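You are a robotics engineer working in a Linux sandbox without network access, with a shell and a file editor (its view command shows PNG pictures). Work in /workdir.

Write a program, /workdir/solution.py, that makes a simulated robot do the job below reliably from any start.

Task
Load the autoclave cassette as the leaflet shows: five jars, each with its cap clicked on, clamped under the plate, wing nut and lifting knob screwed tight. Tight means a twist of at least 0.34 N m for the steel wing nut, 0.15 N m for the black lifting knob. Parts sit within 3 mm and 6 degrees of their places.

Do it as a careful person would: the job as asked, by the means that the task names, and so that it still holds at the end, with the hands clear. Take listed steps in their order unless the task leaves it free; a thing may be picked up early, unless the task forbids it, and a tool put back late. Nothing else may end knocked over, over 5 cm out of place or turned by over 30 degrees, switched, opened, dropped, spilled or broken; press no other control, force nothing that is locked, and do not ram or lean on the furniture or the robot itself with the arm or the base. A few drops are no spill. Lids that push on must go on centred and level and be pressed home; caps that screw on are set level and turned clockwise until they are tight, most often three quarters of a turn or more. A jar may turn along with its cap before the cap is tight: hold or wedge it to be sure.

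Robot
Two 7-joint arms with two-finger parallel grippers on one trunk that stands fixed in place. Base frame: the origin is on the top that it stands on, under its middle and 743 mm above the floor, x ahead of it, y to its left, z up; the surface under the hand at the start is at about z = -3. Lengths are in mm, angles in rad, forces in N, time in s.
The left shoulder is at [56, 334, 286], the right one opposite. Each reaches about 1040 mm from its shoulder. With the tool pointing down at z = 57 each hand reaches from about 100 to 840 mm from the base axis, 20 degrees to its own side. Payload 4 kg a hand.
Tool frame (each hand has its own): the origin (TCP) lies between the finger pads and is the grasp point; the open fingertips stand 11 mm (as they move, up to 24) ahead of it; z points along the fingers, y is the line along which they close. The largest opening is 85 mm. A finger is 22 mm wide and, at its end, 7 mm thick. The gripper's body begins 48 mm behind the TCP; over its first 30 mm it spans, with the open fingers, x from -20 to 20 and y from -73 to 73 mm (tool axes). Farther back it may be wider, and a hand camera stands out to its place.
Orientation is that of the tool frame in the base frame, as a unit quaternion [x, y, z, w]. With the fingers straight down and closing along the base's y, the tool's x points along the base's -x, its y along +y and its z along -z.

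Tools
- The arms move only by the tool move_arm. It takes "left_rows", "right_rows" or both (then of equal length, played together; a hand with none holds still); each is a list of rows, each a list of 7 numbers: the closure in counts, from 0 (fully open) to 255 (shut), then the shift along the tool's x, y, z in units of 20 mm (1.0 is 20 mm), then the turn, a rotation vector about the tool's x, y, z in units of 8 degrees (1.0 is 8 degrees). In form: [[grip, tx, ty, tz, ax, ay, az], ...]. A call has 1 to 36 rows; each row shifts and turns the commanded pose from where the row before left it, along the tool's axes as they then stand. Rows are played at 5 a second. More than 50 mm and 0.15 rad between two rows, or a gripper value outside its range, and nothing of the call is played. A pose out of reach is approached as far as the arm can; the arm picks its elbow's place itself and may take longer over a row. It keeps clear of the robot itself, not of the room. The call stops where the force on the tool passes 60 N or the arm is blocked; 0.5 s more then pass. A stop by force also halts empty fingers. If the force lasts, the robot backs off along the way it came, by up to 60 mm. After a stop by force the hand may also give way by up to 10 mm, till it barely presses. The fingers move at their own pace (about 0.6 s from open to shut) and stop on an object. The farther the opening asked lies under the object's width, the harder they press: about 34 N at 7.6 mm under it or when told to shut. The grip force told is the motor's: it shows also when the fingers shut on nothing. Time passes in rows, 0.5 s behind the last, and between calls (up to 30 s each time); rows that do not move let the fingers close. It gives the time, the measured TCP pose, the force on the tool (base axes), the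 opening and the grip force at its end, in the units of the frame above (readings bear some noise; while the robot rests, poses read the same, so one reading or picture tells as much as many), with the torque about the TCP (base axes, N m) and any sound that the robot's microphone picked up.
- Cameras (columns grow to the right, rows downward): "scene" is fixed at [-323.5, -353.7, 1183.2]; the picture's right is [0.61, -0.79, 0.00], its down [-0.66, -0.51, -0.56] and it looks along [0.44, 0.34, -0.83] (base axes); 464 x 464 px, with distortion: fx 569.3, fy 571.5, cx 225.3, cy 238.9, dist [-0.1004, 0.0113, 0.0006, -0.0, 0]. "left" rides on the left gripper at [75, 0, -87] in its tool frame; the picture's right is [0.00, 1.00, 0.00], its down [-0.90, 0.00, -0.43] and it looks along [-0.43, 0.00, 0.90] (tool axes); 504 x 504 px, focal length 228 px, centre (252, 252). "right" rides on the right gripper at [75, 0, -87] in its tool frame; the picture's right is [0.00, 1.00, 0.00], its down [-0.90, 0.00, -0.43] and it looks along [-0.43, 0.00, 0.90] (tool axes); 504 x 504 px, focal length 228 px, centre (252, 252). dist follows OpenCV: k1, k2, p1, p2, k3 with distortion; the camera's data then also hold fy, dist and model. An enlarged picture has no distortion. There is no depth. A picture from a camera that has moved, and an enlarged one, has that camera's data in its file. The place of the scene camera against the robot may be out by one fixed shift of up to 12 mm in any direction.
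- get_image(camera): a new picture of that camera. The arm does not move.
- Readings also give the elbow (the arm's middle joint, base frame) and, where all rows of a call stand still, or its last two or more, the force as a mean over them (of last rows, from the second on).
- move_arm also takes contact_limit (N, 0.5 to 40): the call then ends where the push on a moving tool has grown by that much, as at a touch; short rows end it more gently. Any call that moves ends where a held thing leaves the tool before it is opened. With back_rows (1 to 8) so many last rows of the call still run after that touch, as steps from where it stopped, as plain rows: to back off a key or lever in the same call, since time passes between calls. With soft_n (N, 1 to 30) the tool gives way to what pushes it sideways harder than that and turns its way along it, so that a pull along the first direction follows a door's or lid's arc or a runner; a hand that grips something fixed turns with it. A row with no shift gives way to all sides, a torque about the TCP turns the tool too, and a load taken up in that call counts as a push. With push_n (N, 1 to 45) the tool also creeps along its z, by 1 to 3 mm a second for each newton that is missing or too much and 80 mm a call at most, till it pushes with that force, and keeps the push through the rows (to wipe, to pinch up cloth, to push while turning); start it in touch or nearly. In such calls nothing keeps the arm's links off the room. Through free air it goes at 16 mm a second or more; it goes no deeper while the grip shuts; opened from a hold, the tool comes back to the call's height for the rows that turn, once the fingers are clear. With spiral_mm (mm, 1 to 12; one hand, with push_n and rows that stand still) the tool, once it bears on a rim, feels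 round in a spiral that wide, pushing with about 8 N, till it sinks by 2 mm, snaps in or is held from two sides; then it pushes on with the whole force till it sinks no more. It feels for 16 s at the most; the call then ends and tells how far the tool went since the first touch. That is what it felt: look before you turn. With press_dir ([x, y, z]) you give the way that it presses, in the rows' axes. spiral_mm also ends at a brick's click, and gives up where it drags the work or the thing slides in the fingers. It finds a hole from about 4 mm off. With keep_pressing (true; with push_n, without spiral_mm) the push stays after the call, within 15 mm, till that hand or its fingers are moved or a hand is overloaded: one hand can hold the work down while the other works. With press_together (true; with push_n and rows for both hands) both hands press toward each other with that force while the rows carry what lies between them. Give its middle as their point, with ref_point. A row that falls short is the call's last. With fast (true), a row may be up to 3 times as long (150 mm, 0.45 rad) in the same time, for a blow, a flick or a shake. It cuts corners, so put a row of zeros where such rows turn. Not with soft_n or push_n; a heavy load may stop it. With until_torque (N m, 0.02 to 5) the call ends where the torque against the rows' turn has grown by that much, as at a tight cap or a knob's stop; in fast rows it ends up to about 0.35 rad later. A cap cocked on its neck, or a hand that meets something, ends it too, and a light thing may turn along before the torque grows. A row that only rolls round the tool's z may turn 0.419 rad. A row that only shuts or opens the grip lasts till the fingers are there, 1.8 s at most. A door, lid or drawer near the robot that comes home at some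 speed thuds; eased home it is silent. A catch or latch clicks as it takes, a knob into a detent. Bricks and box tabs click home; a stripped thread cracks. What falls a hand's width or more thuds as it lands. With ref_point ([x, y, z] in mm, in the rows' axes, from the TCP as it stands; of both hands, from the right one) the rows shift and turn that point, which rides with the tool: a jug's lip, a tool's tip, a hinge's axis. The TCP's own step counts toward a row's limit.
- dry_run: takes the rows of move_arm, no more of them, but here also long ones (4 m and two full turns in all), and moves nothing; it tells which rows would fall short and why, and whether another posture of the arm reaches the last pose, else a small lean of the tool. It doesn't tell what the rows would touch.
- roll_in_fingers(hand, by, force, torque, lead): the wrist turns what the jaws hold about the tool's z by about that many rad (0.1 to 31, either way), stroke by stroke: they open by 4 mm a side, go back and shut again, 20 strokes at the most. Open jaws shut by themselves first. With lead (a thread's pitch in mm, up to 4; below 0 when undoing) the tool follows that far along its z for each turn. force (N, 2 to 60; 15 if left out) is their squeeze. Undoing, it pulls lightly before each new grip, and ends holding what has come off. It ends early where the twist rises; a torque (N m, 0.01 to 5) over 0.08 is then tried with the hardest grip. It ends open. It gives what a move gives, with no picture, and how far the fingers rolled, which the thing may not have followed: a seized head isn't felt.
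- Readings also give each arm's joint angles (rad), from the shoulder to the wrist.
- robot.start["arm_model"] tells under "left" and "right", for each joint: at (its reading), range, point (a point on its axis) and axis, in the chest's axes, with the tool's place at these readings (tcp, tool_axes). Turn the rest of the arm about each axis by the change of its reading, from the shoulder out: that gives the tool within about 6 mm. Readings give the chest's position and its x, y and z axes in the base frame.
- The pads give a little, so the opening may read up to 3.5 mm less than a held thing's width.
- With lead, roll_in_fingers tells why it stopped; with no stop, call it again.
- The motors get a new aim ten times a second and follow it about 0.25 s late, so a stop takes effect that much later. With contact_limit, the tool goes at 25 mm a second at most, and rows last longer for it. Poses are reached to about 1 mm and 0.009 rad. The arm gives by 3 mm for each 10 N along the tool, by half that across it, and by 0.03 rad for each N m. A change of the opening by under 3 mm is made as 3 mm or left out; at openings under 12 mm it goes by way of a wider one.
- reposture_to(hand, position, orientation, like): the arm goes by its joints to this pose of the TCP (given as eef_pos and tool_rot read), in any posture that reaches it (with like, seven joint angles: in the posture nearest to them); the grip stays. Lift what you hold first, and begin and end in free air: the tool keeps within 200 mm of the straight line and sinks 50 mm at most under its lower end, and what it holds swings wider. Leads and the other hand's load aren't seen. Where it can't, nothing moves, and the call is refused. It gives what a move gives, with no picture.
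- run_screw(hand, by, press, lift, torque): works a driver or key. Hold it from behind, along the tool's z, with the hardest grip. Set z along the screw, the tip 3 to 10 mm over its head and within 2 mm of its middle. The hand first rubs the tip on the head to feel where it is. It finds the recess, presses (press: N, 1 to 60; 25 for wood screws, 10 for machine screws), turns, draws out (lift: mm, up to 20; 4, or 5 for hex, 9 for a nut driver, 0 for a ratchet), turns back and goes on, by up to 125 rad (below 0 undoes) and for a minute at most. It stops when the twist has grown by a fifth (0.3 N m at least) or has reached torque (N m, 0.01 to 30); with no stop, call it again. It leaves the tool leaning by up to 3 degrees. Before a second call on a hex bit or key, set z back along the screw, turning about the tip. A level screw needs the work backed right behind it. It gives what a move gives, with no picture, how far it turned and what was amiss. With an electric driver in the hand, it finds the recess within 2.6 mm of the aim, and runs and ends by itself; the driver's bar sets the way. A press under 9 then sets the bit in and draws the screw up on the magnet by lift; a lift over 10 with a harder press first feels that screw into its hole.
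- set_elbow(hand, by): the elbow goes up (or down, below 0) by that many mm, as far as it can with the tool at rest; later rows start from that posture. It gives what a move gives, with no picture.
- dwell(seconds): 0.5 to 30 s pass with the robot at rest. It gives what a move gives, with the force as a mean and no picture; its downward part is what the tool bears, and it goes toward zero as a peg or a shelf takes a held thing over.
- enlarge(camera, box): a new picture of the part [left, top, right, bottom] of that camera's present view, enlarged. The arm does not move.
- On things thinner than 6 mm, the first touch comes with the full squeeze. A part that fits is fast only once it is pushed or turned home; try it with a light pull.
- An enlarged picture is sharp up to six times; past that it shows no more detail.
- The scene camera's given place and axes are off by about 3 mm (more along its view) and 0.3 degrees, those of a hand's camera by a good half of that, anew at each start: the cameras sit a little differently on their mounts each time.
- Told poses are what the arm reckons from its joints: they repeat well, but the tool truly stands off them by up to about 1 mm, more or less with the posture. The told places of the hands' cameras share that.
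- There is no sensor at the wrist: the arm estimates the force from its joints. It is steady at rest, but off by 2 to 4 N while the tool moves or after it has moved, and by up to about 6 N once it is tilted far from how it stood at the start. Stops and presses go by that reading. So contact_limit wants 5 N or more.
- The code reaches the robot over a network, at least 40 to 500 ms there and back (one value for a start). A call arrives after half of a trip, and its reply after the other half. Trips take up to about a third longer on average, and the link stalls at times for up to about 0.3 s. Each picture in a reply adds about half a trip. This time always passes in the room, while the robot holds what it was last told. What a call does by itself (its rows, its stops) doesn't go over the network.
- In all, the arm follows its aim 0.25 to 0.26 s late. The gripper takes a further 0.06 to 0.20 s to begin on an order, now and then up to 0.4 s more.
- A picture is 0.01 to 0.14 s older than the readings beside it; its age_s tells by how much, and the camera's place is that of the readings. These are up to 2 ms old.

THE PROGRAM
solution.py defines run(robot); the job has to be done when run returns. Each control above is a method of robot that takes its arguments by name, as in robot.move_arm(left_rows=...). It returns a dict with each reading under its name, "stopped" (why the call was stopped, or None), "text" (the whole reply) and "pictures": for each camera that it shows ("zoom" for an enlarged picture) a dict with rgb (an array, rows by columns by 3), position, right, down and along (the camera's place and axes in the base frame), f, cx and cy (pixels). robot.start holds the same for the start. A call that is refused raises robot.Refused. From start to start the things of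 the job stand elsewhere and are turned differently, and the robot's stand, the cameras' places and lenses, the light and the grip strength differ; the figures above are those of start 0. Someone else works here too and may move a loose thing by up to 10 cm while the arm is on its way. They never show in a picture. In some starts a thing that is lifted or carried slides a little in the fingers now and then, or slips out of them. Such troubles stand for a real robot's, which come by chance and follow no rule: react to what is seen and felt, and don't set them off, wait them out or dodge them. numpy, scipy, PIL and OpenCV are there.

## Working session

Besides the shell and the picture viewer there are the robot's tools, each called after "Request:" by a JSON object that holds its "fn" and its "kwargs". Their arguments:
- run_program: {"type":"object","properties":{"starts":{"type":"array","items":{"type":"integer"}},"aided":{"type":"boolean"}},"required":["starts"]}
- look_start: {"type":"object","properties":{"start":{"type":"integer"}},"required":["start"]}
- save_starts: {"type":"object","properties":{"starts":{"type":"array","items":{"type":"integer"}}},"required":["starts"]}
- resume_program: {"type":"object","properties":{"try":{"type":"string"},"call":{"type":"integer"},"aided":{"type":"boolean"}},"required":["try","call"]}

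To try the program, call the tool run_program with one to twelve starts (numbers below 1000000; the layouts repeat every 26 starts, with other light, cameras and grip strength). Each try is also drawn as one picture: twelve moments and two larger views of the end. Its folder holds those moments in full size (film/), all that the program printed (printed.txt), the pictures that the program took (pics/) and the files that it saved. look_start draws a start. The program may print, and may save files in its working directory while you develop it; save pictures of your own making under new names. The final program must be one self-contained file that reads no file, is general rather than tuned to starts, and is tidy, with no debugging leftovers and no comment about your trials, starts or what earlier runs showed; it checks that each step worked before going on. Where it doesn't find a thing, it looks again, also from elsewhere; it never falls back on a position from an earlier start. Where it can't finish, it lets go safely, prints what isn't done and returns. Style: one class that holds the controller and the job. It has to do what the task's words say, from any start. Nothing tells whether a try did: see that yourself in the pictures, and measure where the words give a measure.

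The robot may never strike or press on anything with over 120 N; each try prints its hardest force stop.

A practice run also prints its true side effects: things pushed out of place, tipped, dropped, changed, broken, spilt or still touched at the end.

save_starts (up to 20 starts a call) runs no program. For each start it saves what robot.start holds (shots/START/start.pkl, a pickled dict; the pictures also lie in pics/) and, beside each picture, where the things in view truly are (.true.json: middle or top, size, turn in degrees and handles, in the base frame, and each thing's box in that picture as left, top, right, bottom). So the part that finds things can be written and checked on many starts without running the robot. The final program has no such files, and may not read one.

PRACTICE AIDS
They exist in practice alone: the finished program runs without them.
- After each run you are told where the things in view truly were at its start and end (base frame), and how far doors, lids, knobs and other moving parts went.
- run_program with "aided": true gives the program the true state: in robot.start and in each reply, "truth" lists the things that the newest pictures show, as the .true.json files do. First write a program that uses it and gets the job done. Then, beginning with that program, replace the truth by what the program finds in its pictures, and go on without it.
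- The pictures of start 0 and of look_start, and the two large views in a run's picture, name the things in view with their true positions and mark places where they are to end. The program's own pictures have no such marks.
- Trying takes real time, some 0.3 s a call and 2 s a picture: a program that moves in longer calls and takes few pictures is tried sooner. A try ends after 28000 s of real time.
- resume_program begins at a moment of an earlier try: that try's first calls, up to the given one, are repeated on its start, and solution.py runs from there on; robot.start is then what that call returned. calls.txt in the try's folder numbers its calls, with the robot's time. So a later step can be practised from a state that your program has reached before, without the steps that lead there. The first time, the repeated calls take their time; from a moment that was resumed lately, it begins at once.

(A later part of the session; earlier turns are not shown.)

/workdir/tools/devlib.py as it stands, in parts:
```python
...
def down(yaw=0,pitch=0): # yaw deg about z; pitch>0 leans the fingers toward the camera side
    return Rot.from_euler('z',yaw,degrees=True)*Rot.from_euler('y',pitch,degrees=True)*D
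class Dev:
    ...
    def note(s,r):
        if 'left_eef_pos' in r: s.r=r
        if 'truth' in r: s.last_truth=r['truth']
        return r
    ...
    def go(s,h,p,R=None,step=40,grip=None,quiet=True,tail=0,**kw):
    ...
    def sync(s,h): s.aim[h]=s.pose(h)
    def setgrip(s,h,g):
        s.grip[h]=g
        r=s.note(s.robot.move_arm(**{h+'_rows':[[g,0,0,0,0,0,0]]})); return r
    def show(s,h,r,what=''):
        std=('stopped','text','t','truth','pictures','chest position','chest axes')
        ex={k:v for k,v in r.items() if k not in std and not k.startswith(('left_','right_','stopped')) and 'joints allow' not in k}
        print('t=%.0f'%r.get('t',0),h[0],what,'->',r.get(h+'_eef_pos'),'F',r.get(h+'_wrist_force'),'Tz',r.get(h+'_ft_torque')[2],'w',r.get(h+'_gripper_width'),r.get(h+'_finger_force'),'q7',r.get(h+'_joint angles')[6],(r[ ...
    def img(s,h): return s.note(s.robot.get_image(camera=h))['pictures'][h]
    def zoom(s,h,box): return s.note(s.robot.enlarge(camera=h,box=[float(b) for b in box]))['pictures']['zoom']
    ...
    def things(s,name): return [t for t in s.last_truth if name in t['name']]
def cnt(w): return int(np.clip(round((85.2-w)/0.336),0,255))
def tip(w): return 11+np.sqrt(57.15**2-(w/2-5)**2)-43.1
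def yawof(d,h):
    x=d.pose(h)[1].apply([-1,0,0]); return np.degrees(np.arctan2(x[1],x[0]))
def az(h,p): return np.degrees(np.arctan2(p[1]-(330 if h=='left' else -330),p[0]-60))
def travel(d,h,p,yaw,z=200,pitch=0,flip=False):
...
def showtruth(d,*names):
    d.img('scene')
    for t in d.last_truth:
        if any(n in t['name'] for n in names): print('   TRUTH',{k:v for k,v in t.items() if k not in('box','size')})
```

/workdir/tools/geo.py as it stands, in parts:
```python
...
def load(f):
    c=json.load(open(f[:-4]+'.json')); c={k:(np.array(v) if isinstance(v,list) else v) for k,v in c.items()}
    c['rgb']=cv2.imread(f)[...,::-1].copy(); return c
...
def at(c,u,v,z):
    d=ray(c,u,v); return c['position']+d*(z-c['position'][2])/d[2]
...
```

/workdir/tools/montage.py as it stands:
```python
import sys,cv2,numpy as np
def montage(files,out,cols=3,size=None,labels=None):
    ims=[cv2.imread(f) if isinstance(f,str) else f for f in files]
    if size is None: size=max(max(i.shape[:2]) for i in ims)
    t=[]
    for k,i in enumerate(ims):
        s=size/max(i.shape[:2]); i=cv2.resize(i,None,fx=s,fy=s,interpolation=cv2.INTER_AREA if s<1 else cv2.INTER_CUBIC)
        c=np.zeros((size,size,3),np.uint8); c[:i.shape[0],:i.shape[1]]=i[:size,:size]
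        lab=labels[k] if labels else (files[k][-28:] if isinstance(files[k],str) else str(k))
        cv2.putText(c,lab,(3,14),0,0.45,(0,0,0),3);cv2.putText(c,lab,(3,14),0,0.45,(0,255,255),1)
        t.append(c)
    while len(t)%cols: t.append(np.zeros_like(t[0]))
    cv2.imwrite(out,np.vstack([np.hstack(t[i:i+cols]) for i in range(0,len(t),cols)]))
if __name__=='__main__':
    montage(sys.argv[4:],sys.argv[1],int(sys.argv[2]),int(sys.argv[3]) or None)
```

```bash
cd /workdir
cat > solution.py <<'E'
import sys; sys.path.insert(0,'/workdir/tools')
from devlib import *
def run(robot):
    r0=robot.dwell(seconds=0.5); robot.start.update({k:v for k,v in r0.items() if k!='pictures'})
    d=Dev(robot); Z=-2; C=np.array([364.5,-36.5]); h='right'
    d.setgrip(h,cnt(50)); d.go(h,[*C,200])
    # ring
    P=np.array([256,-464.]); a=az(h,P); d.grip[h]=cnt(45)
    travel(d,h,P+[30,-20],a+180,pitch=-8); R=down(a+180,-8); zt=R.apply([0,0,1])
    G=np.array([*P,Z+4])-zt*(tip(28)-3)
    d.go(h,G-zt*80); d.go(h,G,tail=2,quiet=False); d.setgrip(h,cnt(25)); d.show(h,d.r,'ring')
    d.go(h,G-zt*80); d.go(h,[*(P+[40,0]),200])
    d.zoom(h,[152,230,352,430])
    travel(d,h,C,230,pitch=-8); zt=d.aim[h][1].apply([0,0,1])
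    G=np.array([*C,Z+4])-zt*(tip(28)-3)
    d.go(h,G+[0,0,155],tail=2); d.zoom(h,[152,230,352,430])
    d.go(h,G+[0,0,100],step=3,contact_limit=8,quiet=False)
    d.setgrip(h,cnt(45)); d.go(h,[*C,220])
    showtruth(d,'ring')
    # nut: leaned pick, staging on the board
    P=np.array([149,-395.]); a=az(h,P); yw=106+90
    print('psi',yw-a)
    travel(d,h,(330,-400),a+180,pitch=-30); R=down(a+180,-32); zt=R.apply([0,0,1])
    d.grip[h]=cnt(70)
    G=np.array([*P,Z+8])-zt*(tip(20)-5)
    d.go(h,G-zt*110,R,quiet=False); d.img(h); d.img('left'); d.img('scene'); d.go(h,G,tail=2,quiet=False); d.setgrip(h,255); d.show(h,d.r,'nut')
    d.go(h,G-zt*110); d.zoom(h,[152,230,352,430])
    S=np.array([400,-290,Z+8+8])-zt*(tip(20)-5)
    d.go(h,S+[0,0,80]); d.go(h,S+[0,0,10]); d.go(h,S-[0,0,5],step=3,contact_limit=6,quiet=False); d.setgrip(h,cnt(70)); d.go(h,S+[0,0,100])
    d.img(h); print(d.things('nut'))
E
```

```text
(no output)
```

Request:
{"fn": "resume_program", "kwargs": {"try": "010_start16", "call": 141, "aided": true}}

```text
start 16: the program ran to its end; ended at 282 s after 32 calls; force stops 0; side effects: none; picture: runs/011_start16/film.png
truly, at the start (base frame, mm): steel cassette base middle [364.0, -36.0, 69.0], turned -89.0 degrees; squash paste jar middle [420.0, 322.0, 41.0], turned -179.0 degrees; squash paste jar middle [316.0, 116.0, 41.0], turned 83.0 degrees; squash paste jar middle [394.0, 119.0, 41.0], turned -154.0 degrees; squash paste jar middle [528.0, -48.0, 33.0], turned 105.0 degrees; squash paste jar middle [230.0, 203.0, 41.0], turned -156.0 degrees; clamping plate middle [419.0, -278.0, 16.0], turned -91.0 degrees; red buffer ring middle [256.0, -464.0, 4.0], turned -154.0 degrees; gold press-on cap middle [122.0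, 82.0, 4.0], turned -36.0 degrees; gold press-on cap middle [495.0, 318.0, 12.0], turned 178.0 degrees; gold press-on cap middle [388.0, 411.0, 4.0], turned 47.0 degrees; gold press-on cap middle [257.0, 328.0, 12.0], turned -73.0 degrees; gold press-on cap middle [162.0, -12.0, 4.0], turned -88.0 degrees; steel wing nut middle [149.0, -395.0, 8.0], turned 106.0 degrees; black lifting knob middle [265.0, -173.0, 20.0], turned -74.0 degrees; cassette leaflet middle [660.0, 243.0, 131.0], turned -88.0 degrees
truly, at the end (base frame, mm): steel cassette base middle [364.0, -36.0, 69.0], turned -89.0 degrees; squash paste jar middle [305.0, -38.0, 45.0], turned 93.0 degrees; squash paste jar middle [347.0, -94.0, 45.0], turned -23.0 degrees; squash paste jar middle [413.0, -71.0, 45.0], turned 171.0 degrees; squash paste jar middle [412.0, -1.0, 45.0], turned 142.0 degrees; squash paste jar middle [345.0, 22.0, 45.0], turned -10.0 degrees; clamping plate middle [365.0, -36.0, 93.0], turned -41.0 degrees; red buffer ring middle [365.0, -35.0, 109.0], turned -61.0 degrees; gold press-on cap middle [413.0, -71.0, 78.0], turned 19.0 degrees; gold press-on cap middle [347.0, -94.0, 78.0], turned -60.0 degrees; steel wing nut middle [399.0, -289.0, 16.0], turned 127.0 degrees; black lifting knob middle [267.0, -175.0, 20.0], turned -39.0 degrees; cassette parts board middle [369.0, -277.0, 2.0], turned -91.0 degrees; yellow t-shirt middle [654.0, -391.0, 34.0], its own corners (two of the hem, then the upper outer ends) [[575.0, -397.0, 3.0], [647.0, -387.0, 3.0], [706.0, -488.0, 3.0], [598.0, -315.0, 3.0]], the middle of its top edge [739.0, -412.0, 7.0], 20% lying open; small washing basket middle [652.0, -400.0, 40.0], turned -89.0 degrees; pink balsam middle [448.0, -640.0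, 234.0], turned 91.0 degrees
truly, parts that move: radio volume knob turns from 0 (shut) to 270 (open) degrees: 0 at the start, 0 to 0 on the way, 0 at the end; radio tuning knob turns from 0 (shut) to 270 (open) degrees: 0 at the start, 0 to 0 on the way, 0 at the end
t=252 r go [ 258.5 -465.7   23.1] -> [259.6, -465.9, 22.9] F [-0.2, -1.8, 1.6] Tz -0.13 w 45.6 0.4 q7 -0.112  
t=253 r ring -> [259.6, -465.9, 22.9] F [-0.1, -1.9, 1.8] Tz -0.13 w 25.9 3.1 q7 -0.112  
t=261 r go [366.4 -34.2 123.1] -> [367.1, -34.2, 156.5] F [-0.5, 2.1, 1.4] Tz 0.0 w 25.6 1.2 q7 -0.276 stopped in row 8 (right hand): the held thing left the tool; the comma 
   TRUTH {'name': 'red buffer ring', 'centre': [365.0, -35.0, 109.0], 'yaw': -61.0, 'tilt': 0, 'foot_top_z': [103.0, 115.0]}
psi 232.14204123637165
t=269 r go [ 204.6 -435.6  116.1] -> [203.3, -434.4, 116.2] F [0.6, -1.3, 1.0] Tz -0.01 w 70.8 0.0 q7 -0.099  
t=272 r go [ 157.5 -401.2   22.8] -> [157.1, -401.1, 21.7] F [1.4, -0.3, 0.6] Tz 0.0 w 70.8 0.0 q7 -0.15  
t=273 r nut -> [157.3, -401.3, 24.2] F [2.5, -2.4, 7.0] Tz -0.06 w 17.2 93.2 q7 -0.152  
t=280 r go [ 408.5 -296.2   25.8] -> [407.9, -295.9, 32.2] F [1.7, 1.2, 2.9] Tz 0.18 w 17.2 92.7 q7 -0.49 stopped in row 5 (right hand): the force on the tool changed by as muc 
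[{'name': 'steel wing nut', 'centre': [399.0, -289.0, 16.0], 'size': [52.0, 18.0, 21.0], 'yaw': 127.0, 'tilt': 0, 'foot_top_z': [6.0, 27.0]}]
```

```bash
cd /workdir; ls runs/011_start16/pics | grep png | tr '\n' ' '; tail -2 runs/011_start16/calls.txt; python3 tools/montage.py out/m1.png 4 400 $(ls runs/010_start16/pics/*right.png | tail -2) $(ls runs/011_start16/pics/*.png | grep -v "000_\|scene" )
cat > solution.py <<'E'
import sys; sys.path.insert(0,'/workdir/tools')
from devlib import *
def run(robot):
    r0=robot.dwell(seconds=0.5); robot.start.update({k:v for k,v in r0.items() if k!='pictures'})
    d=Dev(robot); Z=-2; C=np.array([364.5,-36.0]); h='right'
    P=np.array([399,-289.]); d.grip[h]=cnt(40)
    travel(d,h,P,127+90-0,flip=True) if False else travel(d,h,P,127,flip=True)
    d.go(h,[*P,6+tip(18)+2],tail=2); d.setgrip(h,255); d.show(h,d.r,'nut')
    # nut foot is 26.5 below TCP
    travel(d,h,C,az(h,C)+290); d.go(h,[*C,140+26.5+15],tail=2); d.zoom(h,[152,230,352,430])
    d.go(h,[*C,140],step=2,contact_limit=6,quiet=False)
    d.zoom(h,[152,230,352,430])
    for k in range(3):
        r=d.note(robot.move_arm(right_rows=[[255,0,0,0,0,0,2.8]]*3,push_n=5,until_torque=0.3)); d.show(h,r,'turn'); 
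    d.zoom(h,[152,230,352,430])
    d.sync(h); d.setgrip(h,cnt(62)); d.img(h); print(d.things('nut'),d.things('base'))
E
```

```text
185_zoom.png 188_zoom.png 192_scene.png 195_right.png 196_left.png 197_scene.png 201_zoom.png 207_right.png 172 282.2 s move_arm
173 282.3 s get_image
```

View /workdir/out/m1.png

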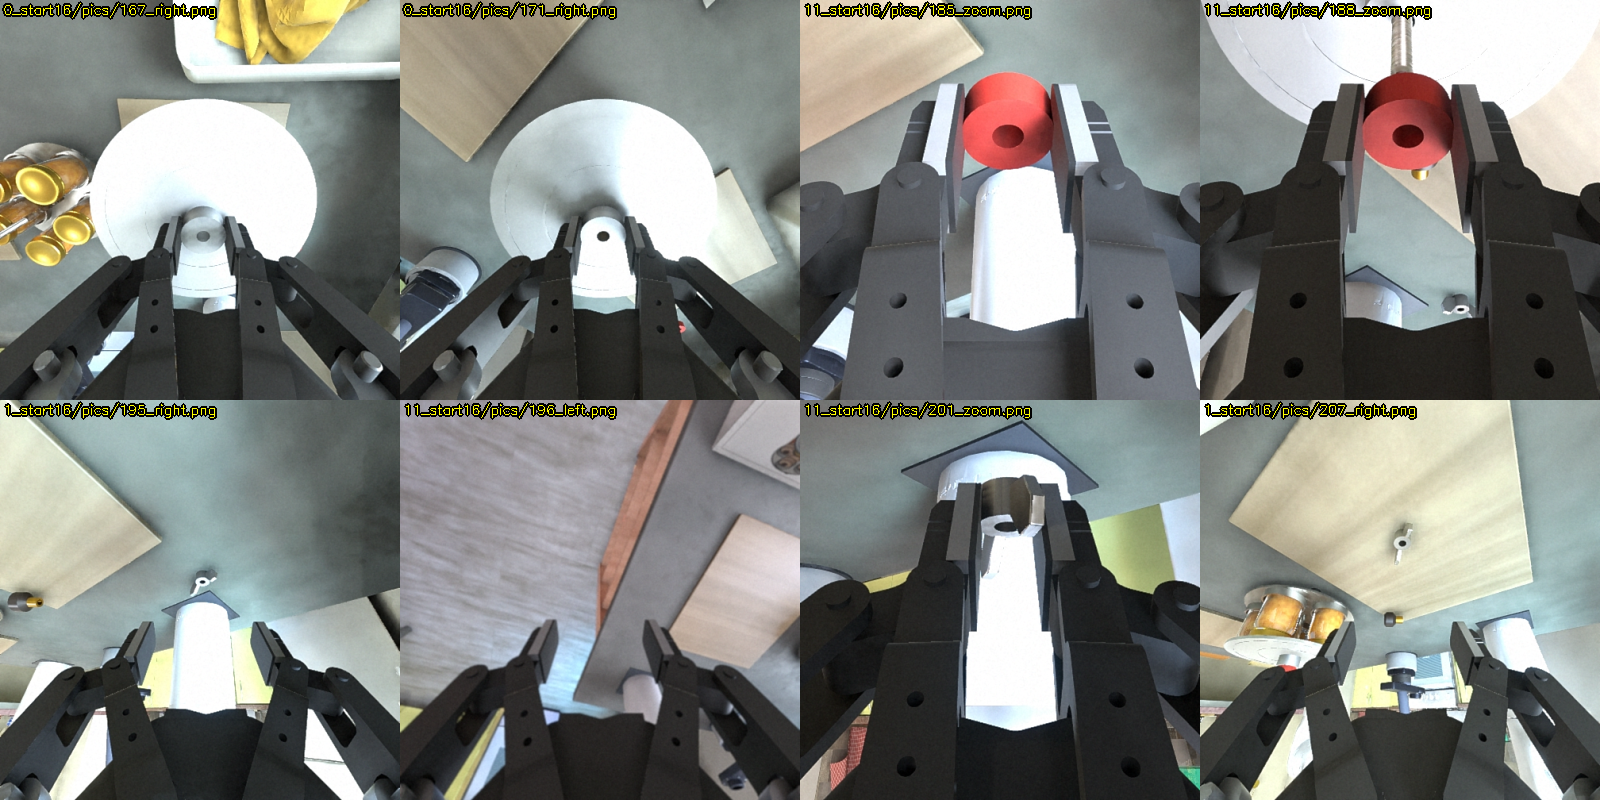

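Request:
{"fn": "resume_program", "kwargs": {"try": "011_start16", "call": 173, "aided": true}}

```text
start 16: the program ran to its end; ended at 314 s after 18 calls; force stops 0; side effects: none; picture: runs/012_start16/film.png
truly, at the start (base frame, mm): steel cassette base middle [364.0, -36.0, 69.0], turned -89.0 degrees; squash paste jar middle [420.0, 322.0, 41.0], turned -179.0 degrees; squash paste jar middle [316.0, 116.0, 41.0], turned 83.0 degrees; squash paste jar middle [394.0, 119.0, 41.0], turned -154.0 degrees; squash paste jar middle [528.0, -48.0, 33.0], turned 105.0 degrees; squash paste jar middle [230.0, 203.0, 41.0], turned -156.0 degrees; clamping plate middle [419.0, -278.0, 16.0], turned -91.0 degrees; red buffer ring middle [256.0, -464.0, 4.0], turned -154.0 degrees; gold press-on cap middle [122.0, 82.0, 4.0], turned -36.0 degrees; gold press-on cap middle [495.0, 318.0, 12.0], turned 178.0 degrees; gold press-on cap middle [388.0, 411.0, 4.0], turned 47.0 degrees; gold press-on cap middle [257.0, 328.0, 12.0], turned -73.0 degrees; gold press-on cap middle [162.0, -12.0, 4.0], turned -88.0 degrees; steel wing nut middle [149.0, -395.0, 8.0], turned 106.0 degrees; black lifting knob middle [265.0, -173.0, 20.0], turned -74.0 degrees; cassette leaflet middle [660.0, 243.0, 131.0], turned -88.0 degrees
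truly, at the end (base frame, mm): steel cassette base middle [365.0, -36.0, 69.0], turned -89.0 degrees; squash paste jar middle [305.0, -38.0, 45.0], turned 93.0 degrees; clamping plate middle [365.0, -36.0, 93.0], turned -41.0 degrees; red buffer ring middle [365.0, -35.0, 109.0], turned -61.0 degrees; steel wing nut middle [365.0, -36.0, 133.0], turned 133.0 degrees; black lifting knob middle [267.0, -175.0, 20.0], turned -39.0 degrees; cassette parts board middle [369.0, -277.0, 2.0], turned -91.0 degrees; paste jar board middle [359.0, 229.0, 2.0], turned -89.0 degrees; cassette leaflet middle [660.0, 243.0, 131.0], turned -88.0 degrees
truly, parts that move: radio volume knob turns from 0 (shut) to 270 (open) degrees: 0 at the start, 0 to 0 on the way, 0 at the end; radio tuning knob turns from 0 (shut) to 270 (open) degrees: 0 at the start, 0 to 0 on the way, 0 at the end
t=290 r nut -> [399.0, -288.9, 33.3] F [1.4, 0.6, 1.2] Tz 0.17 w 18.0 92.7 q7 -1.239  
t=303 r go [364.5 -36.  140. ] -> [364.2, -35.9, 150.0] F [0.9, 0.0, 1.4] Tz 0.01 w 18.0 93.1 q7 1.295 stopped in row 17 (right hand): the force on the tool changed by as mu 
t=308 r turn -> [364.4, -35.8, 149.8] F [-0.4, -1.0, 3.3] Tz 0.21 w 18.0 92.6 q7 0.344  
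t=310 r turn -> [364.5, -35.9, 149.5] F [0.1, -1.1, 4.9] Tz 0.31 w 18.0 92.8 q7 -0.623  
t=312 r turn -> [364.7, -36.0, 149.4] F [-1.3, -1.5, 5.5] Tz 0.13 w 18.0 92.8 q7 -1.614  
[{'name': 'steel wing nut', 'centre': [365.0, -36.0, 133.0], 'size': [52.0, 18.0, 21.0], 'yaw': 133.0, 'tilt': 0, 'foot_top_z': [122.0, 143.0]}] [{'name': 'steel cassette base', 'centre': [365.0, -36.0, 69.0], 'size': [184.0, 184.0, 142.0], 'yaw': -89.0, 'tilt': 0, 'foot_top_z': [-2.0, 140.0]}]
```

```bash
cd /workdir; R=$(ls -d runs/* | tail -1); tail -2 $R/calls.txt; python3 tools/montage.py out/m1.png 4 400 $(ls $R/pics/*.png | grep -v "000_\|scene" )
```

```text
190 314.3 s move_arm
191 314.4 s get_image
```

View /workdir/out/m1.png

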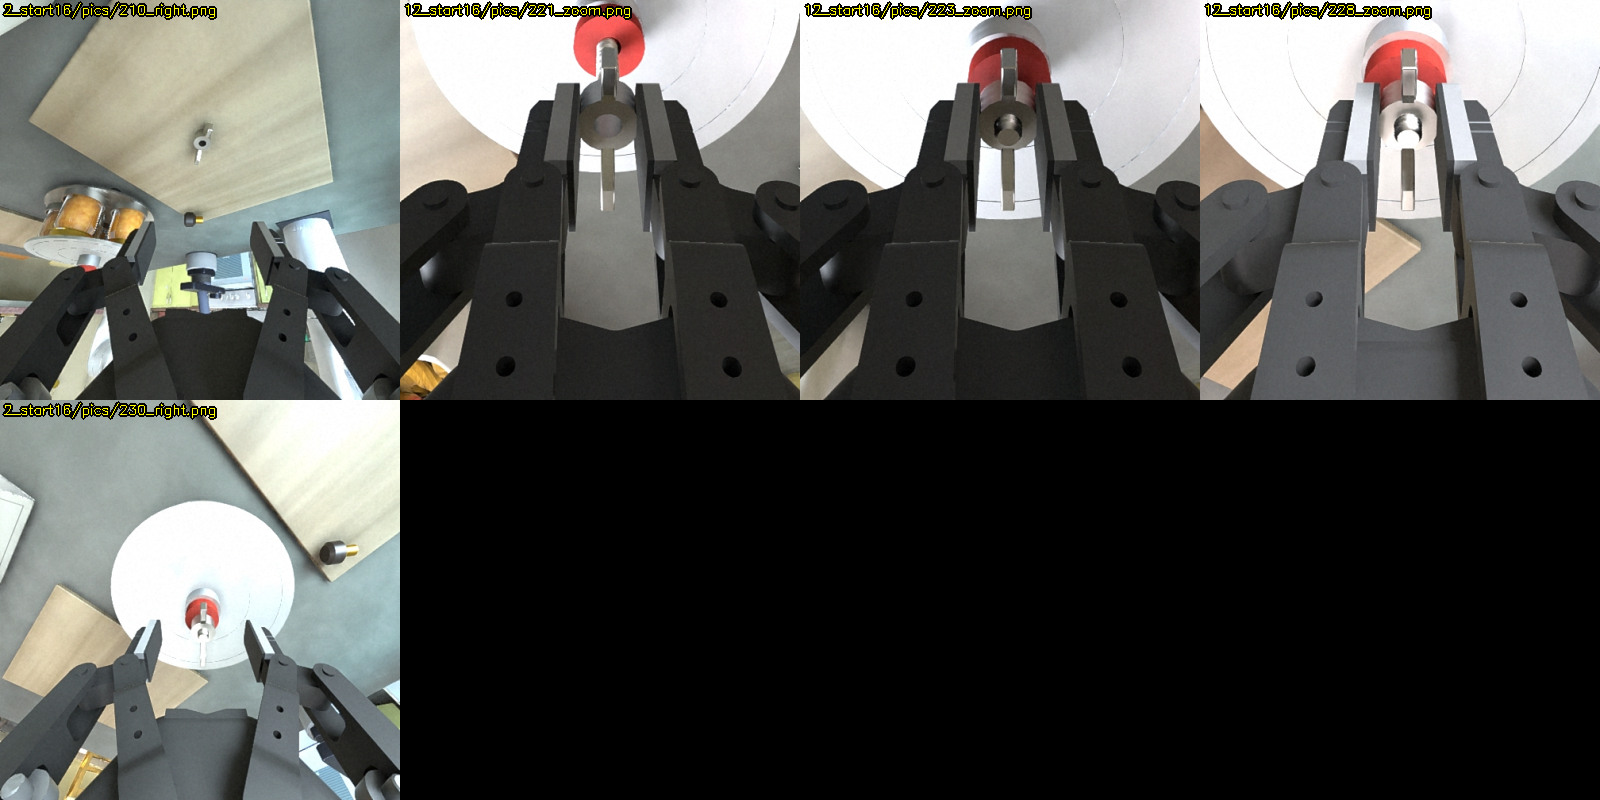

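```bash
cd /workdir; cat > solution.py <<'E'
import sys; sys.path.insert(0,'/workdir/tools')
from devlib import *
def run(robot):
    r0=robot.dwell(seconds=0.5); robot.start.update({k:v for k,v in r0.items() if k!='pictures'})
    d=Dev(robot); h='right'
    def tr():
        r=d.note(robot.dwell(seconds=0.5))
        g=lambda n:[(t['centre'][2],t['yaw']) for t in r['truth'] if n in t['name']]
        print('    rest Tz',r['right_ft_torque'][2],'Fz',r['right_wrist_force'][2],'nut',g('nut'),'base',g('cassette base'),'ring',g('ring'),'plate',g('plate'))
    g0=cnt(62)
    for k in range(20):
        d.note(robot.move_arm(right_rows=[[g0,0,0,0,0,0,0]]+[[g0,0,0,0,0,0,-22.5/8]]*8))
        t0=d.r['t']; y0=yawof(d,h)
        r=d.note(robot.move_arm(right_rows=[[255,0,0,0,0,0,0]]+[[255,0,0,0.078/20,0,0,22.5/8]]*8,until_torque=0.45)); d.show(h,r,'stroke %d turned %.0f'%(k,(y0-yawof(d,h))%360))
        if k%3==0 or k>9: tr()
        if r['stopped']: break
    print(r['stopped'])
    for k in range(8):
        r=d.note(robot.move_arm(right_rows=[[255,0,0,0,0,0,5/8]]*2)); d.show(h,r,'10 more, yaw %.1f'%yawof(d,h)); tr()
        if abs(r['right_ft_torque'][2])>1.5: break
E
```

```text
(no output)
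```

Request:
{"fn": "resume_program", "kwargs": {"try": "012_start16", "call": 191, "aided": true}}

```text
start 16: the program ran to its end; ended at 419 s after 44 calls; force stops 0; side effects: ac buffer is still touched; ac nut is still touched; picture: runs/013_start16/film.png
truly, at the start (base frame, mm): steel cassette base middle [364.0, -36.0, 69.0], turned -89.0 degrees; squash paste jar middle [420.0, 322.0, 41.0], turned -179.0 degrees; squash paste jar middle [316.0, 116.0, 41.0], turned 83.0 degrees; squash paste jar middle [394.0, 119.0, 41.0], turned -154.0 degrees; squash paste jar middle [528.0, -48.0, 33.0], turned 105.0 degrees; squash paste jar middle [230.0, 203.0, 41.0], turned -156.0 degrees; clamping plate middle [419.0, -278.0, 16.0], turned -91.0 degrees; red buffer ring middle [256.0, -464.0, 4.0], turned -154.0 degrees; gold press-on cap middle [122.0, 82.0, 4.0], turned -36.0 degrees; gold press-on cap middle [495.0, 318.0, 12.0], turned 178.0 degrees; gold press-on cap middle [388.0, 411.0, 4.0], turned 47.0 degrees; gold press-on cap middle [257.0, 328.0, 12.0], turned -73.0 degrees; gold press-on cap middle [162.0, -12.0, 4.0], turned -88.0 degrees; steel wing nut middle [149.0, -395.0, 8.0], turned 106.0 degrees; black lifting knob middle [265.0, -173.0, 20.0], turned -74.0 degrees; cassette leaflet middle [660.0, 243.0, 131.0], turned -88.0 degrees
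truly, at the end (base frame, mm): steel cassette base middle [365.0, -36.0, 69.0], turned -89.0 degrees; squash paste jar middle [305.0, -36.0, 45.0], turned 91.0 degrees; clamping plate middle [365.0, -35.0, 93.0], turned -43.0 degrees; red buffer ring middle [365.0, -35.0, 109.0], turned -88.0 degrees; steel wing nut middle [365.0, -36.0, 126.0], turned -44.0 degrees; black lifting knob middle [267.0, -175.0, 20.0], turned -39.0 degrees; cassette parts board middle [369.0, -277.0, 2.0], turned -91.0 degrees; paste jar board middle [359.0, 229.0, 2.0], turned -89.0 degrees; cassette leaflet middle [660.0, 243.0, 131.0], turned -88.0 degrees
 [364.7, -35.8, 141.4] F [3.9, -3.3, 2.5] Tz 0.05 w 18.0 93.2 q7 -0.988  
t=385 r stroke 8 turned 180 -> [364.9, -36.1, 141.1] F [2.9, -1.5, 1.3] Tz 0.01 w 18.0 92.2 q7 -0.974  
t=394 r stroke 9 turned 180 -> [364.6, -35.9, 140.1] F [2.4, -0.8, 0.4] Tz 0.07 w 18.0 92.9 q7 -0.967  
    rest Tz 0.08 Fz 0.3 nut [(126.0, 129.0)] base [(69.0, -89.0)] ring [(109.0, -61.0)] plate [(93.0, -41.0)]
t=402 r stroke 10 turned 93 -> [364.8, -35.7, 139.6] F [1.3, -1.0, -1.3] Tz -0.04 w 18.0 92.3 q7 -0.171 stopped in row 7 (right hand): the torque grew by the amount asked; th 
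    rest Tz -0.03 Fz -1.1 nut [(126.0, 36.0)] base [(69.0, -89.0)] ring [(109.0, -70.0)] plate [(93.0, -42.0)]
stopped in row 7 (right hand): the torque grew by the amount asked; the commanded pose is now the measured one
t=404 r 10 more, yaw -150.3 -> [364.8, -35.7, 139.5] F [0.6, -0.5, 0.6] Tz 0.19 w 18.0 92.5 q7 -0.309  
    rest Tz 0.16 Fz 0.5 nut [(126.0, 26.0)] base [(69.0, -89.0)] ring [(109.0, -80.0)] plate [(93.0, -42.0)]
t=406 r 10 more, yaw -160.3 -> [364.9, -35.7, 139.5] F [1.2, -3.9, 1.3] Tz 0.22 w 18.0 92.8 q7 -0.457  
    rest Tz 0.14 Fz -0.4 nut [(126.0, 16.0)] base [(69.0, -89.0)] ring [(109.0, -86.0)] plate [(93.0, -42.0)]
t=408 r 10 more, yaw -170.5 -> [365.0, -35.8, 139.6] F [1.1, 0.9, -0.3] Tz 0.15 w 18.0 93.0 q7 -0.609  
    rest Tz -0.02 Fz -0.1 nut [(126.0, 6.0)] base [(69.0, -89.0)] ring [(109.0, -88.0)] plate [(93.0, -43.0)]
t=410 r 10 more, yaw -179.9 -> [365.0, -35.8, 139.5] F [1.8, 0.4, 0.6] Tz 0.43 w 18.0 92.9 q7 -0.747  
    rest Tz 0.22 Fz 1.0 nut [(126.0, -4.0)] base [(69.0, -89.0)] ring [(109.0, -88.0)] plate [(93.0, -43.0)]
t=412 r 10 more, yaw 169.6 -> [365.1, -35.8, 139.5] F [1.5, 0.1, 4.5] Tz -0.13 w 18.0 92.7 q7 -0.904  
    rest Tz -0.05 Fz 4.1 nut [(126.0, -14.0)] base [(69.0, -89.0)] ring [(109.0, -88.0)] plate [(93.0, -43.0)]
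t=414 r 10 more, yaw 159.8 -> [365.1, -35.8, 139.5] F [1.7, -0.2, -1.2] Tz 0.11 w 18.0 92.8 q7 -1.049  
    rest Tz 0.13 Fz -1.3 nut [(126.0, -24.0)] base [(69.0, -89.0)] ring [(109.0, -88.0)] plate [(93.0, -43.0)]
t=416 r 10 more, yaw 149.7 -> [365.1, -35.8, 139.5] F [-0.3, -0.9, 4.0] Tz 0.36 w 18.0 92.7 q7 -1.199  
    rest Tz 0.03 Fz 1.3 nut [(126.0, -34.0)] base [(69.0, -89.0)] ring [(109.0, -88.0)] plate [(93.0, -43.0)]
t=418 r 10 more, yaw 140.1 -> [365.1, -35.9, 139.4] F [-1.7, -3.3, -0.2] Tz 0.21 w 18.0 92.5 q7 -1.34  
    rest Tz 0.25 Fz 2.1 nut [(126.0, -44.0)] base [(69.0, -89.0)] ring [(109.0, -88.0)] plate [(93.0, -43.0)]
```

```bash
cd /workdir; R=$(ls -d runs/* | tail -1); cut -c1-170 $R/printed.txt; tail -22 $R/calls.txt | tr '\n' ';'
```

```text
t=322 r stroke 0 turned 180 -> [364.6, -36.1, 146.5] F [2.6, -3.3, 0.7] Tz 0.26 w 18.0 92.7 q7 -0.988  
    rest Tz 0.26 Fz 0.7 nut [(132.0, -47.0)] base [(69.0, -89.0)] ring [(109.0, -61.0)] plate [(93.0, -41.0)]
t=331 r stroke 1 turned 180 -> [364.3, -35.1, 146.5] F [-0.3, -1.4, 3.8] Tz -0.14 w 18.0 92.9 q7 -0.99  
t=339 r stroke 2 turned 180 -> [364.5, -35.8, 145.5] F [0.0, -1.1, 0.3] Tz 0.16 w 18.0 92.9 q7 -0.99  
t=347 r stroke 3 turned 180 -> [365.0, -36.3, 145.2] F [4.3, -2.7, 1.3] Tz -0.11 w 18.0 92.6 q7 -0.983  
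    rest Tz -0.12 Fz 1.2 nut [(130.0, 132.0)] base [(69.0, -89.0)] ring [(109.0, -61.0)] plate [(93.0, -41.0)]
t=355 r stroke 4 turned 181 -> [364.9, -36.1, 144.3] F [0.1, -2.2, 2.0] Tz 0.1 w 18.0 93.2 q7 -0.984  
t=363 r stroke 5 turned 180 -> [364.7, -36.0, 143.2] F [3.6, -1.3, -0.1] Tz -0.08 w 18.0 92.9 q7 -0.984  
t=370 r stroke 6 turned 180 -> [365.1, -36.5, 142.4] F [0.8, -1.1, -0.3] Tz -0.06 w 18.0 93.1 q7 -0.979  
    rest Tz -0.07 Fz -0.2 nut [(128.0, -49.0)] base [(69.0, -89.0)] ring [(109.0, -61.0)] plate [(93.0, -41.0)]
t=378 r stroke 7 turned 181 -> [364.7, -35.8, 141.4] F [3.9, -3.3, 2.5] Tz 0.05 w 18.0 93.2 q7 -0.988  
t=385 r stroke 8 turned 180 -> [364.9, -36.1, 141.1] F [2.9, -1.5, 1.3] Tz 0.01 w 18.0 92.2 q7 -0.974  
t=394 r stroke 9 turned 180 -> [364.6, -35.9, 140.1] F [2.4, -0.8, 0.4] Tz 0.07 w 18.0 92.9 q7 -0.967  
    rest Tz 0.08 Fz 0.3 nut [(126.0, 129.0)] base [(69.0, -89.0)] ring [(109.0, -61.0)] plate [(93.0, -41.0)]
t=402 r stroke 10 turned 93 -> [364.8, -35.7, 139.6] F [1.3, -1.0, -1.3] Tz -0.04 w 18.0 92.3 q7 -0.171 stopped in row 7 (right hand): the torque grew by the amount asked
    rest Tz -0.03 Fz -1.1 nut [(126.0, 36.0)] base [(69.0, -89.0)] ring [(109.0, -70.0)] plate [(93.0, -42.0)]
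stopped in row 7 (right hand): the torque grew by the amount asked; the commanded pose is now the measured one
t=404 r 10 more, yaw -150.3 -> [364.8, -35.7, 139.5] F [0.6, -0.5, 0.6] Tz 0.19 w 18.0 92.5 q7 -0.309  
    rest Tz 0.16 Fz 0.5 nut [(126.0, 26.0)] base [(69.0, -89.0)] ring [(109.0, -80.0)] plate [(93.0, -42.0)]
t=406 r 10 more, yaw -160.3 -> [364.9, -35.7, 139.5] F [1.2, -3.9, 1.3] Tz 0.22 w 18.0 92.8 q7 -0.457  
    rest Tz 0.14 Fz -0.4 nut [(126.0, 16.0)] base [(69.0, -89.0)] ring [(109.0, -86.0)] plate [(93.0, -42.0)]
t=408 r 10 more, yaw -170.5 -> [365.0, -35.8, 139.6] F [1.1, 0.9, -0.3] Tz 0.15 w 18.0 93.0 q7 -0.609  
    rest Tz -0.02 Fz -0.1 nut [(126.0, 6.0)] base [(69.0, -89.0)] ring [(109.0, -88.0)] plate [(93.0, -43.0)]
t=410 r 10 more, yaw -179.9 -> [365.0, -35.8, 139.5] F [1.8, 0.4, 0.6] Tz 0.43 w 18.0 92.9 q7 -0.747  
    rest Tz 0.22 Fz 1.0 nut [(126.0, -4.0)] base [(69.0, -89.0)] ring [(109.0, -88.0)] plate [(93.0, -43.0)]
t=412 r 10 more, yaw 169.6 -> [365.1, -35.8, 139.5] F [1.5, 0.1, 4.5] Tz -0.13 w 18.0 92.7 q7 -0.904  
    rest Tz -0.05 Fz 4.1 nut [(126.0, -14.0)] base [(69.0, -89.0)] ring [(109.0, -88.0)] plate [(93.0, -43.0)]
t=414 r 10 more, yaw 159.8 -> [365.1, -35.8, 139.5] F [1.7, -0.2, -1.2] Tz 0.11 w 18.0 92.8 q7 -1.049  
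    rest Tz 0.13 Fz -1.3 nut [(126.0, -24.0)] base [(69.0, -89.0)] ring [(109.0, -88.0)] plate [(93.0, -43.0)]
t=416 r 10 more, yaw 149.7 -> [365.1, -35.8, 139.5] F [-0.3, -0.9, 4.0] Tz 0.36 w 18.0 92.7 q7 -1.199  
    rest Tz 0.03 Fz 1.3 nut [(126.0, -34.0)] base [(69.0, -89.0)] ring [(109.0, -88.0)] plate [(93.0, -43.0)]
t=418 r 10 more, yaw 140.1 -> [365.1, -35.9, 139.4] F [-1.7, -3.3, -0.2] Tz 0.21 w 18.0 92.5 q7 -1.34  
    rest Tz 0.25 Fz 2.1 nut [(126.0, -44.0)] base [(69.0, -89.0)] ring [(109.0, -88.0)] plate [(93.0, -43.0)]
214 389.0 s move_arm;215 393.8 s move_arm;216 394.9 s dwell;217 398.4 s move_arm;218 401.5 s move_arm;219 402.6 s dwell;220 403.6 s move_arm;221 404.7 s dwell;222 405.7 s move_arm;223 406.8 s dwell;224 407.8 s move_arm;225 408.9 s dwell;226 409.9 s move_arm;227 411.0 s dwell;228 412.0 s move_arm;229 413.1 s dwell;230 414.1 s move_arm;231 415.2 s dwell;232 416.2 s move_arm;233 417.3 s dwell;234 418.3 s move_arm;235 419.4 s dwell;
```

```bash
cd /workdir
cat > solution.py <<'E'
import sys; sys.path.insert(0,'/workdir/tools')
from devlib import *
def run(robot):
    r0=robot.dwell(seconds=0.5); robot.start.update({k:v for k,v in r0.items() if k!='pictures'})
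    d=Dev(robot); h='right'
    g0=cnt(62)
    d.setgrip(h,g0); d.go(h,d.aim[h][0]+[0,0,3]); 
    for k in range(4):
        d.note(robot.move_arm(right_rows=[[g0,0,0,0,0,0,0]]+[[g0,0,0,0,0,0,-22.5/8]]*8+[[g0,0,0,0,0,0,0]]*2))
        y0=yawof(d,h); print('open Tz',d.r['right_ft_torque'])
        d.setgrip(h,255)
        for j in range(8):
            r=d.note(robot.move_arm(right_rows=[[255,0,0,0.039/20,0,0,11.25/8]]*2+[[255,0,0,0,0,0,0]]*3))
            g=lambda n:[t['yaw'] for t in r['truth'] if n in t['name']]
            print(k,j,'lag %.2f'%((22.5*(j+1)-(y0-yawof(d,h))+180)%360-180),r['right_ft_torque'],r['right_wrist_force'],r['right_gripper_width'],r['right_joint angles'][6],'nut',g('nut'),'base',g('cassette base'),'ring',g('ring'),'plate',g('plate'),r.get('heard',''))
E
```

```text
(no output)
```

Request:
{"fn": "resume_program", "kwargs": {"try": "013_start16", "call": 235, "aided": true}}

```text
start 16: the program ran to its end; ended at 503 s after 43 calls; force stops 0; side effects: ac nut is still touched; picture: runs/014_start16/film.png
truly, at the start (base frame, mm): steel cassette base middle [364.0, -36.0, 69.0], turned -89.0 degrees; squash paste jar middle [420.0, 322.0, 41.0], turned -179.0 degrees; squash paste jar middle [316.0, 116.0, 41.0], turned 83.0 degrees; squash paste jar middle [394.0, 119.0, 41.0], turned -154.0 degrees; squash paste jar middle [528.0, -48.0, 33.0], turned 105.0 degrees; squash paste jar middle [230.0, 203.0, 41.0], turned -156.0 degrees; clamping plate middle [419.0, -278.0, 16.0], turned -91.0 degrees; red buffer ring middle [256.0, -464.0, 4.0], turned -154.0 degrees; gold press-on cap middle [122.0, 82.0, 4.0], turned -36.0 degrees; gold press-on cap middle [495.0, 318.0, 12.0], turned 178.0 degrees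; gold press-on cap middle [388.0, 411.0, 4.0], turned 47.0 degrees; gold press-on cap middle [257.0, 328.0, 12.0], turned -73.0 degrees; gold press-on cap middle [162.0, -12.0, 4.0], turned -88.0 degrees; steel wing nut middle [149.0, -395.0, 8.0], turned 106.0 degrees; black lifting knob middle [265.0, -173.0, 20.0], turned -74.0 degrees; cassette leaflet middle [660.0, 243.0, 131.0], turned -88.0 degrees
truly, at the end (base frame, mm): steel cassette base middle [365.0, -35.0, 69.0], turned 71.0 degrees; squash paste jar middle [307.0, -52.0, 45.0], turned -59.0 degrees; clamping plate middle [364.0, -36.0, 93.0], turned 117.0 degrees; red buffer ring middle [364.0, -36.0, 109.0], turned 72.0 degrees; steel wing nut middle [365.0, -35.0, 125.0], turned -9.0 degrees; black lifting knob middle [267.0, -175.0, 20.0], turned -39.0 degrees; cassette parts board middle [369.0, -277.0, 2.0], turned -91.0 degrees; paste jar board middle [359.0, 229.0, 2.0], turned -89.0 degrees; cassette leaflet middle [660.0, 243.0, 131.0], turned -88.0 degrees
se [-177.0] ring [-176.0] plate [-131.0] snap
1 3 lag 1.02 [-0.53, -0.15, 0.39] [-1.8, 2.5, -0.2] 17.2 -0.803 nut [80.0] base [161.0] ring [161.0] plate [-153.0] 
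1 4 lag 0.87 [0.02, 0.0, 0.35] [-0.8, 0.4, -3.8] 17.2 -1.145 nut [57.0] base [138.0] ring [139.0] plate [-176.0] 
1 5 lag 1.22 [-0.09, 0.23, 0.3] [1.4, 1.2, -3.6] 17.2 -1.478 nut [36.0] base [116.0] ring [117.0] plate [162.0] 
1 6 lag 1.19 [0.71, -0.21, 0.46] [-1.7, 0.4, -0.6] 17.2 -1.81 nut [13.0] base [93.0] ring [94.0] plate [139.0] pop
1 7 lag 1.09 [0.55, -0.81, 0.4] [-3.0, -1.3, 0.6] 17.2 -2.14 nut [-10.0] base [71.0] ring [71.0] plate [116.0] snap
open Tz [0.19, 0.25, -0.17]
2 0 lag 1.39 [0.1, 0.43, 1.07] [0.3, 2.6, 0.4] 17.2 0.258 nut [-31.0] base [49.0] ring [50.0] plate [95.0] 
2 1 lag 1.23 [0.43, 0.46, 0.54] [3.1, -1.2, 2.1] 17.2 -0.103 nut [-54.0] base [27.0] ring [27.0] plate [72.0] 
2 2 lag 1.05 [-0.37, -0.28, 0.56] [1.3, 0.8, 0.9] 17.2 -0.463 nut [-77.0] base [3.0] ring [4.0] plate [49.0] 
2 3 lag 0.70 [0.0, 0.04, 0.65] [0.5, 2.1, -0.1] 17.2 -0.819 nut [-99.0] base [-19.0] ring [-18.0] plate [27.0] 
2 4 lag 0.90 [-0.18, 0.38, 0.63] [3.1, 1.2, 0.7] 17.2 -1.164 nut [-122.0] base [-41.0] ring [-41.0] plate [4.0] 
2 5 lag 0.66 [0.1, 0.56, 0.47] [2.1, -4.1, 1.5] 17.2 -1.503 nut [-145.0] base [-64.0] ring [-63.0] plate [-18.0] 
2 6 lag 1.09 [1.03, -0.38, 0.59] [-2.6, -3.2, 1.0] 17.2 -1.831 nut [-166.0] base [-86.0] ring [-85.0] plate [-40.0] 
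2 7 lag 1.23 [0.21, -0.16, 0.84] [-0.5, -3.8, 0.6] 17.2 -2.161 nut [171.0] base [-109.0] ring [-108.0] plate [-63.0] 
open Tz [0.32, 0.02, -0.02]
3 0 lag 1.55 [0.16, -0.14, 0.85] [-0.7, 2.1, 1.3] 17.2 0.253 nut [149.0] base [-130.0] ring [-130.0] plate [-84.0] 
3 1 lag 1.46 [0.43, -0.09, 0.69] [-0.4, -2.2, 0.4] 17.2 -0.11 nut [127.0] base [-153.0] ring [-152.0] plate [-107.0] 
3 2 lag 1.31 [0.47, 0.04, 0.69] [1.1, -2.0, -0.1] 17.2 -0.471 nut [104.0] base [-176.0] ring [-175.0] plate [-130.0] 
3 3 lag 1.21 [0.06, 0.08, 0.51] [-0.5, 0.7, -0.8] 17.2 -0.829 nut [81.0] base [162.0] ring [162.0] plate [-153.0] 
3 4 lag 0.90 [1.04, 0.17, 0.53] [1.1, -5.2, 2.0] 17.2 -1.182 nut [58.0] base [138.0] ring [139.0] plate [-176.0] 
3 5 lag 1.12 [0.75, 0.31, 0.71] [-1.5, -0.6, 0.7] 17.2 -1.52 nut [36.0] base [116.0] ring [117.0] plate [162.0] 
3 6 lag 1.09 [0.82, -0.26, 0.93] [-0.4, -1.3, 0.5] 17.2 -1.855 nut [13.0] base [94.0] ring [95.0] plate [140.0] 
3 7 lag 0.98 [0.65, -0.38, 0.5] [-1.3, -1.9, -0.3] 17.2 -2.187 nut [-9.0] base [71.0] ring [72.0] plate [117.0]
```

```bash
cd /workdir; R=$(ls -d runs/* | tail -1); head -20 $R/printed.txt | cut -c1-170; tail -45 $R/calls.txt | tr '\n' ';' | sed 's/ s move_arm//g'
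```

```text
open Tz [0.21, 0.39, -0.2]
0 0 lag 0.32 [0.54, -0.52, -0.1] [-0.7, 0.1, 0.0] 18.0 0.415 nut [-66.0] base [-89.0] ring [-88.0] plate [-43.0] 
0 1 lag 0.60 [0.3, 0.69, 0.41] [1.8, -1.6, 3.5] 18.0 0.086 nut [-87.0] base [-89.0] ring [-88.0] plate [-43.0] 
0 2 lag 0.59 [-0.06, 0.03, 0.69] [3.1, 2.9, 1.4] 18.0 -0.253 nut [-107.0] base [-89.0] ring [-88.0] plate [-43.0] 
0 3 lag 0.55 [0.39, 0.24, 0.46] [1.6, 1.1, 0.7] 16.3 -0.565 nut [-107.0] base [-89.0] ring [-88.0] plate [-43.0] 
0 4 lag 0.90 [-0.15, 0.18, 0.79] [-0.1, 0.2, 1.4] 16.8 -0.892 nut [-126.0] base [-89.0] ring [-88.0] plate [-43.0] 
0 5 lag 1.34 [-0.03, 0.59, 0.92] [2.7, -3.0, 0.0] 17.2 -1.199 nut [-146.0] base [-90.0] ring [-89.0] plate [-44.0] 
0 6 lag 1.20 [0.37, -0.13, 0.74] [-2.5, -2.9, 0.4] 17.2 -1.525 nut [-167.0] base [-105.0] ring [-104.0] plate [-58.0] 
0 7 lag 0.98 [0.47, -0.41, 0.37] [-3.9, -4.0, 0.8] 17.2 -1.857 nut [170.0] base [-121.0] ring [-120.0] plate [-75.0] 
open Tz [0.19, 0.4, -0.04]
1 0 lag 1.51 [-0.13, 0.52, 1.08] [1.2, 2.2, 0.2] 17.2 0.271 nut [149.0] base [-131.0] ring [-130.0] plate [-85.0] snap, snap, snap, snap, snap
1 1 lag 1.28 [0.2, -0.2, 0.98] [0.9, 1.8, -0.4] 17.2 -0.089 nut [126.0] base [-154.0] ring [-153.0] plate [-108.0] pop, pop, pop
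1 2 lag 0.86 [0.32, 0.45, 0.27] [3.0, 3.2, 0.1] 17.2 -0.454 nut [103.0] base [-177.0] ring [-176.0] plate [-131.0] snap
1 3 lag 1.02 [-0.53, -0.15, 0.39] [-1.8, 2.5, -0.2] 17.2 -0.803 nut [80.0] base [161.0] ring [161.0] plate [-153.0] 
1 4 lag 0.87 [0.02, 0.0, 0.35] [-0.8, 0.4, -3.8] 17.2 -1.145 nut [57.0] base [138.0] ring [139.0] plate [-176.0] 
1 5 lag 1.22 [-0.09, 0.23, 0.3] [1.4, 1.2, -3.6] 17.2 -1.478 nut [36.0] base [116.0] ring [117.0] plate [162.0] 
1 6 lag 1.19 [0.71, -0.21, 0.46] [-1.7, 0.4, -0.6] 17.2 -1.81 nut [13.0] base [93.0] ring [94.0] plate [139.0] pop
1 7 lag 1.09 [0.55, -0.81, 0.4] [-3.0, -1.3, 0.6] 17.2 -2.14 nut [-10.0] base [71.0] ring [71.0] plate [116.0] snap
open Tz [0.19, 0.25, -0.17]
2 0 lag 1.39 [0.1, 0.43, 1.07] [0.3, 2.6, 0.4] 17.2 0.258 nut [-31.0] base [49.0] ring [50.0] plate [95.0] 
234 418.3;235 419.4 s dwell;236 420.5 s dwell;237 421.7;238 422.6;239 426.2;240 428.0;241 429.6;242 431.2;243 432.8;244 434.4;245 436.0;246 437.6;247 439.2;248 441.6;249 447.7;250 449.3;251 450.9;252 453.2;253 454.9;254 456.5;255 458.2;256 459.8;257 461.4;258 463.1;259 468.5;260 469.9;261 471.5;262 473.1;263 474.9;264 476.5;265 478.1;266 479.9;267 481.5;268 483.1;269 487.8;270 489.4;271 491.0;272 492.6;273 494.2;274 495.8;275 498.2;276 499.8;277 501.4;278 503.0;
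```

```bash
cd /workdir
python3 - <<'E'
import sys; sys.path.insert(0,'tools')
from geo import *
c=load('runs/012_start16/pics/230_right.png'); s=504/400
a=at(c,335*s,152*s,20); b=at(c,354*s,150*s,20); print(a,b,np.degrees(np.arctan2(*(b-a)[1::-1])))
# knob profile from start 0 close-up
c=load('runs/005_start0/pics/023_zoom.png'); s=504/483
P={k:at(c,u*s,(v-483)*s,19) for k,(u,v) in dict(t1=(183,657),t2=(155,752),a1=(208,641),a2=(169,778),b1=(267,659),b2=(227,795),s1=(284,706),s2=(264,771),e1=(341,724),e2=(321,788)).items()}
o=(P['t1']+P['t2'])/2; u=(P['e1']+P['e2'])/2-o; u/=np.linalg.norm(u)
for k in 'tabse': print(k,'along',round(((P[k+'1']+P[k+'2'])/2-o)@u,1),'dia',round(np.linalg.norm(P[k+'1']-P[k+'2']),1))
E
```

```text
[ 270.88146247 -169.34595031   20.        ] [ 256.55217664 -185.60650787   20.        ] -131.38745943075742
t along 0.0 dia 20.1
a along 4.0 dia 28.9
b along 16.1 dia 29.0
s along 22.0 dia 14.0
e along 34.1 dia 13.9
```

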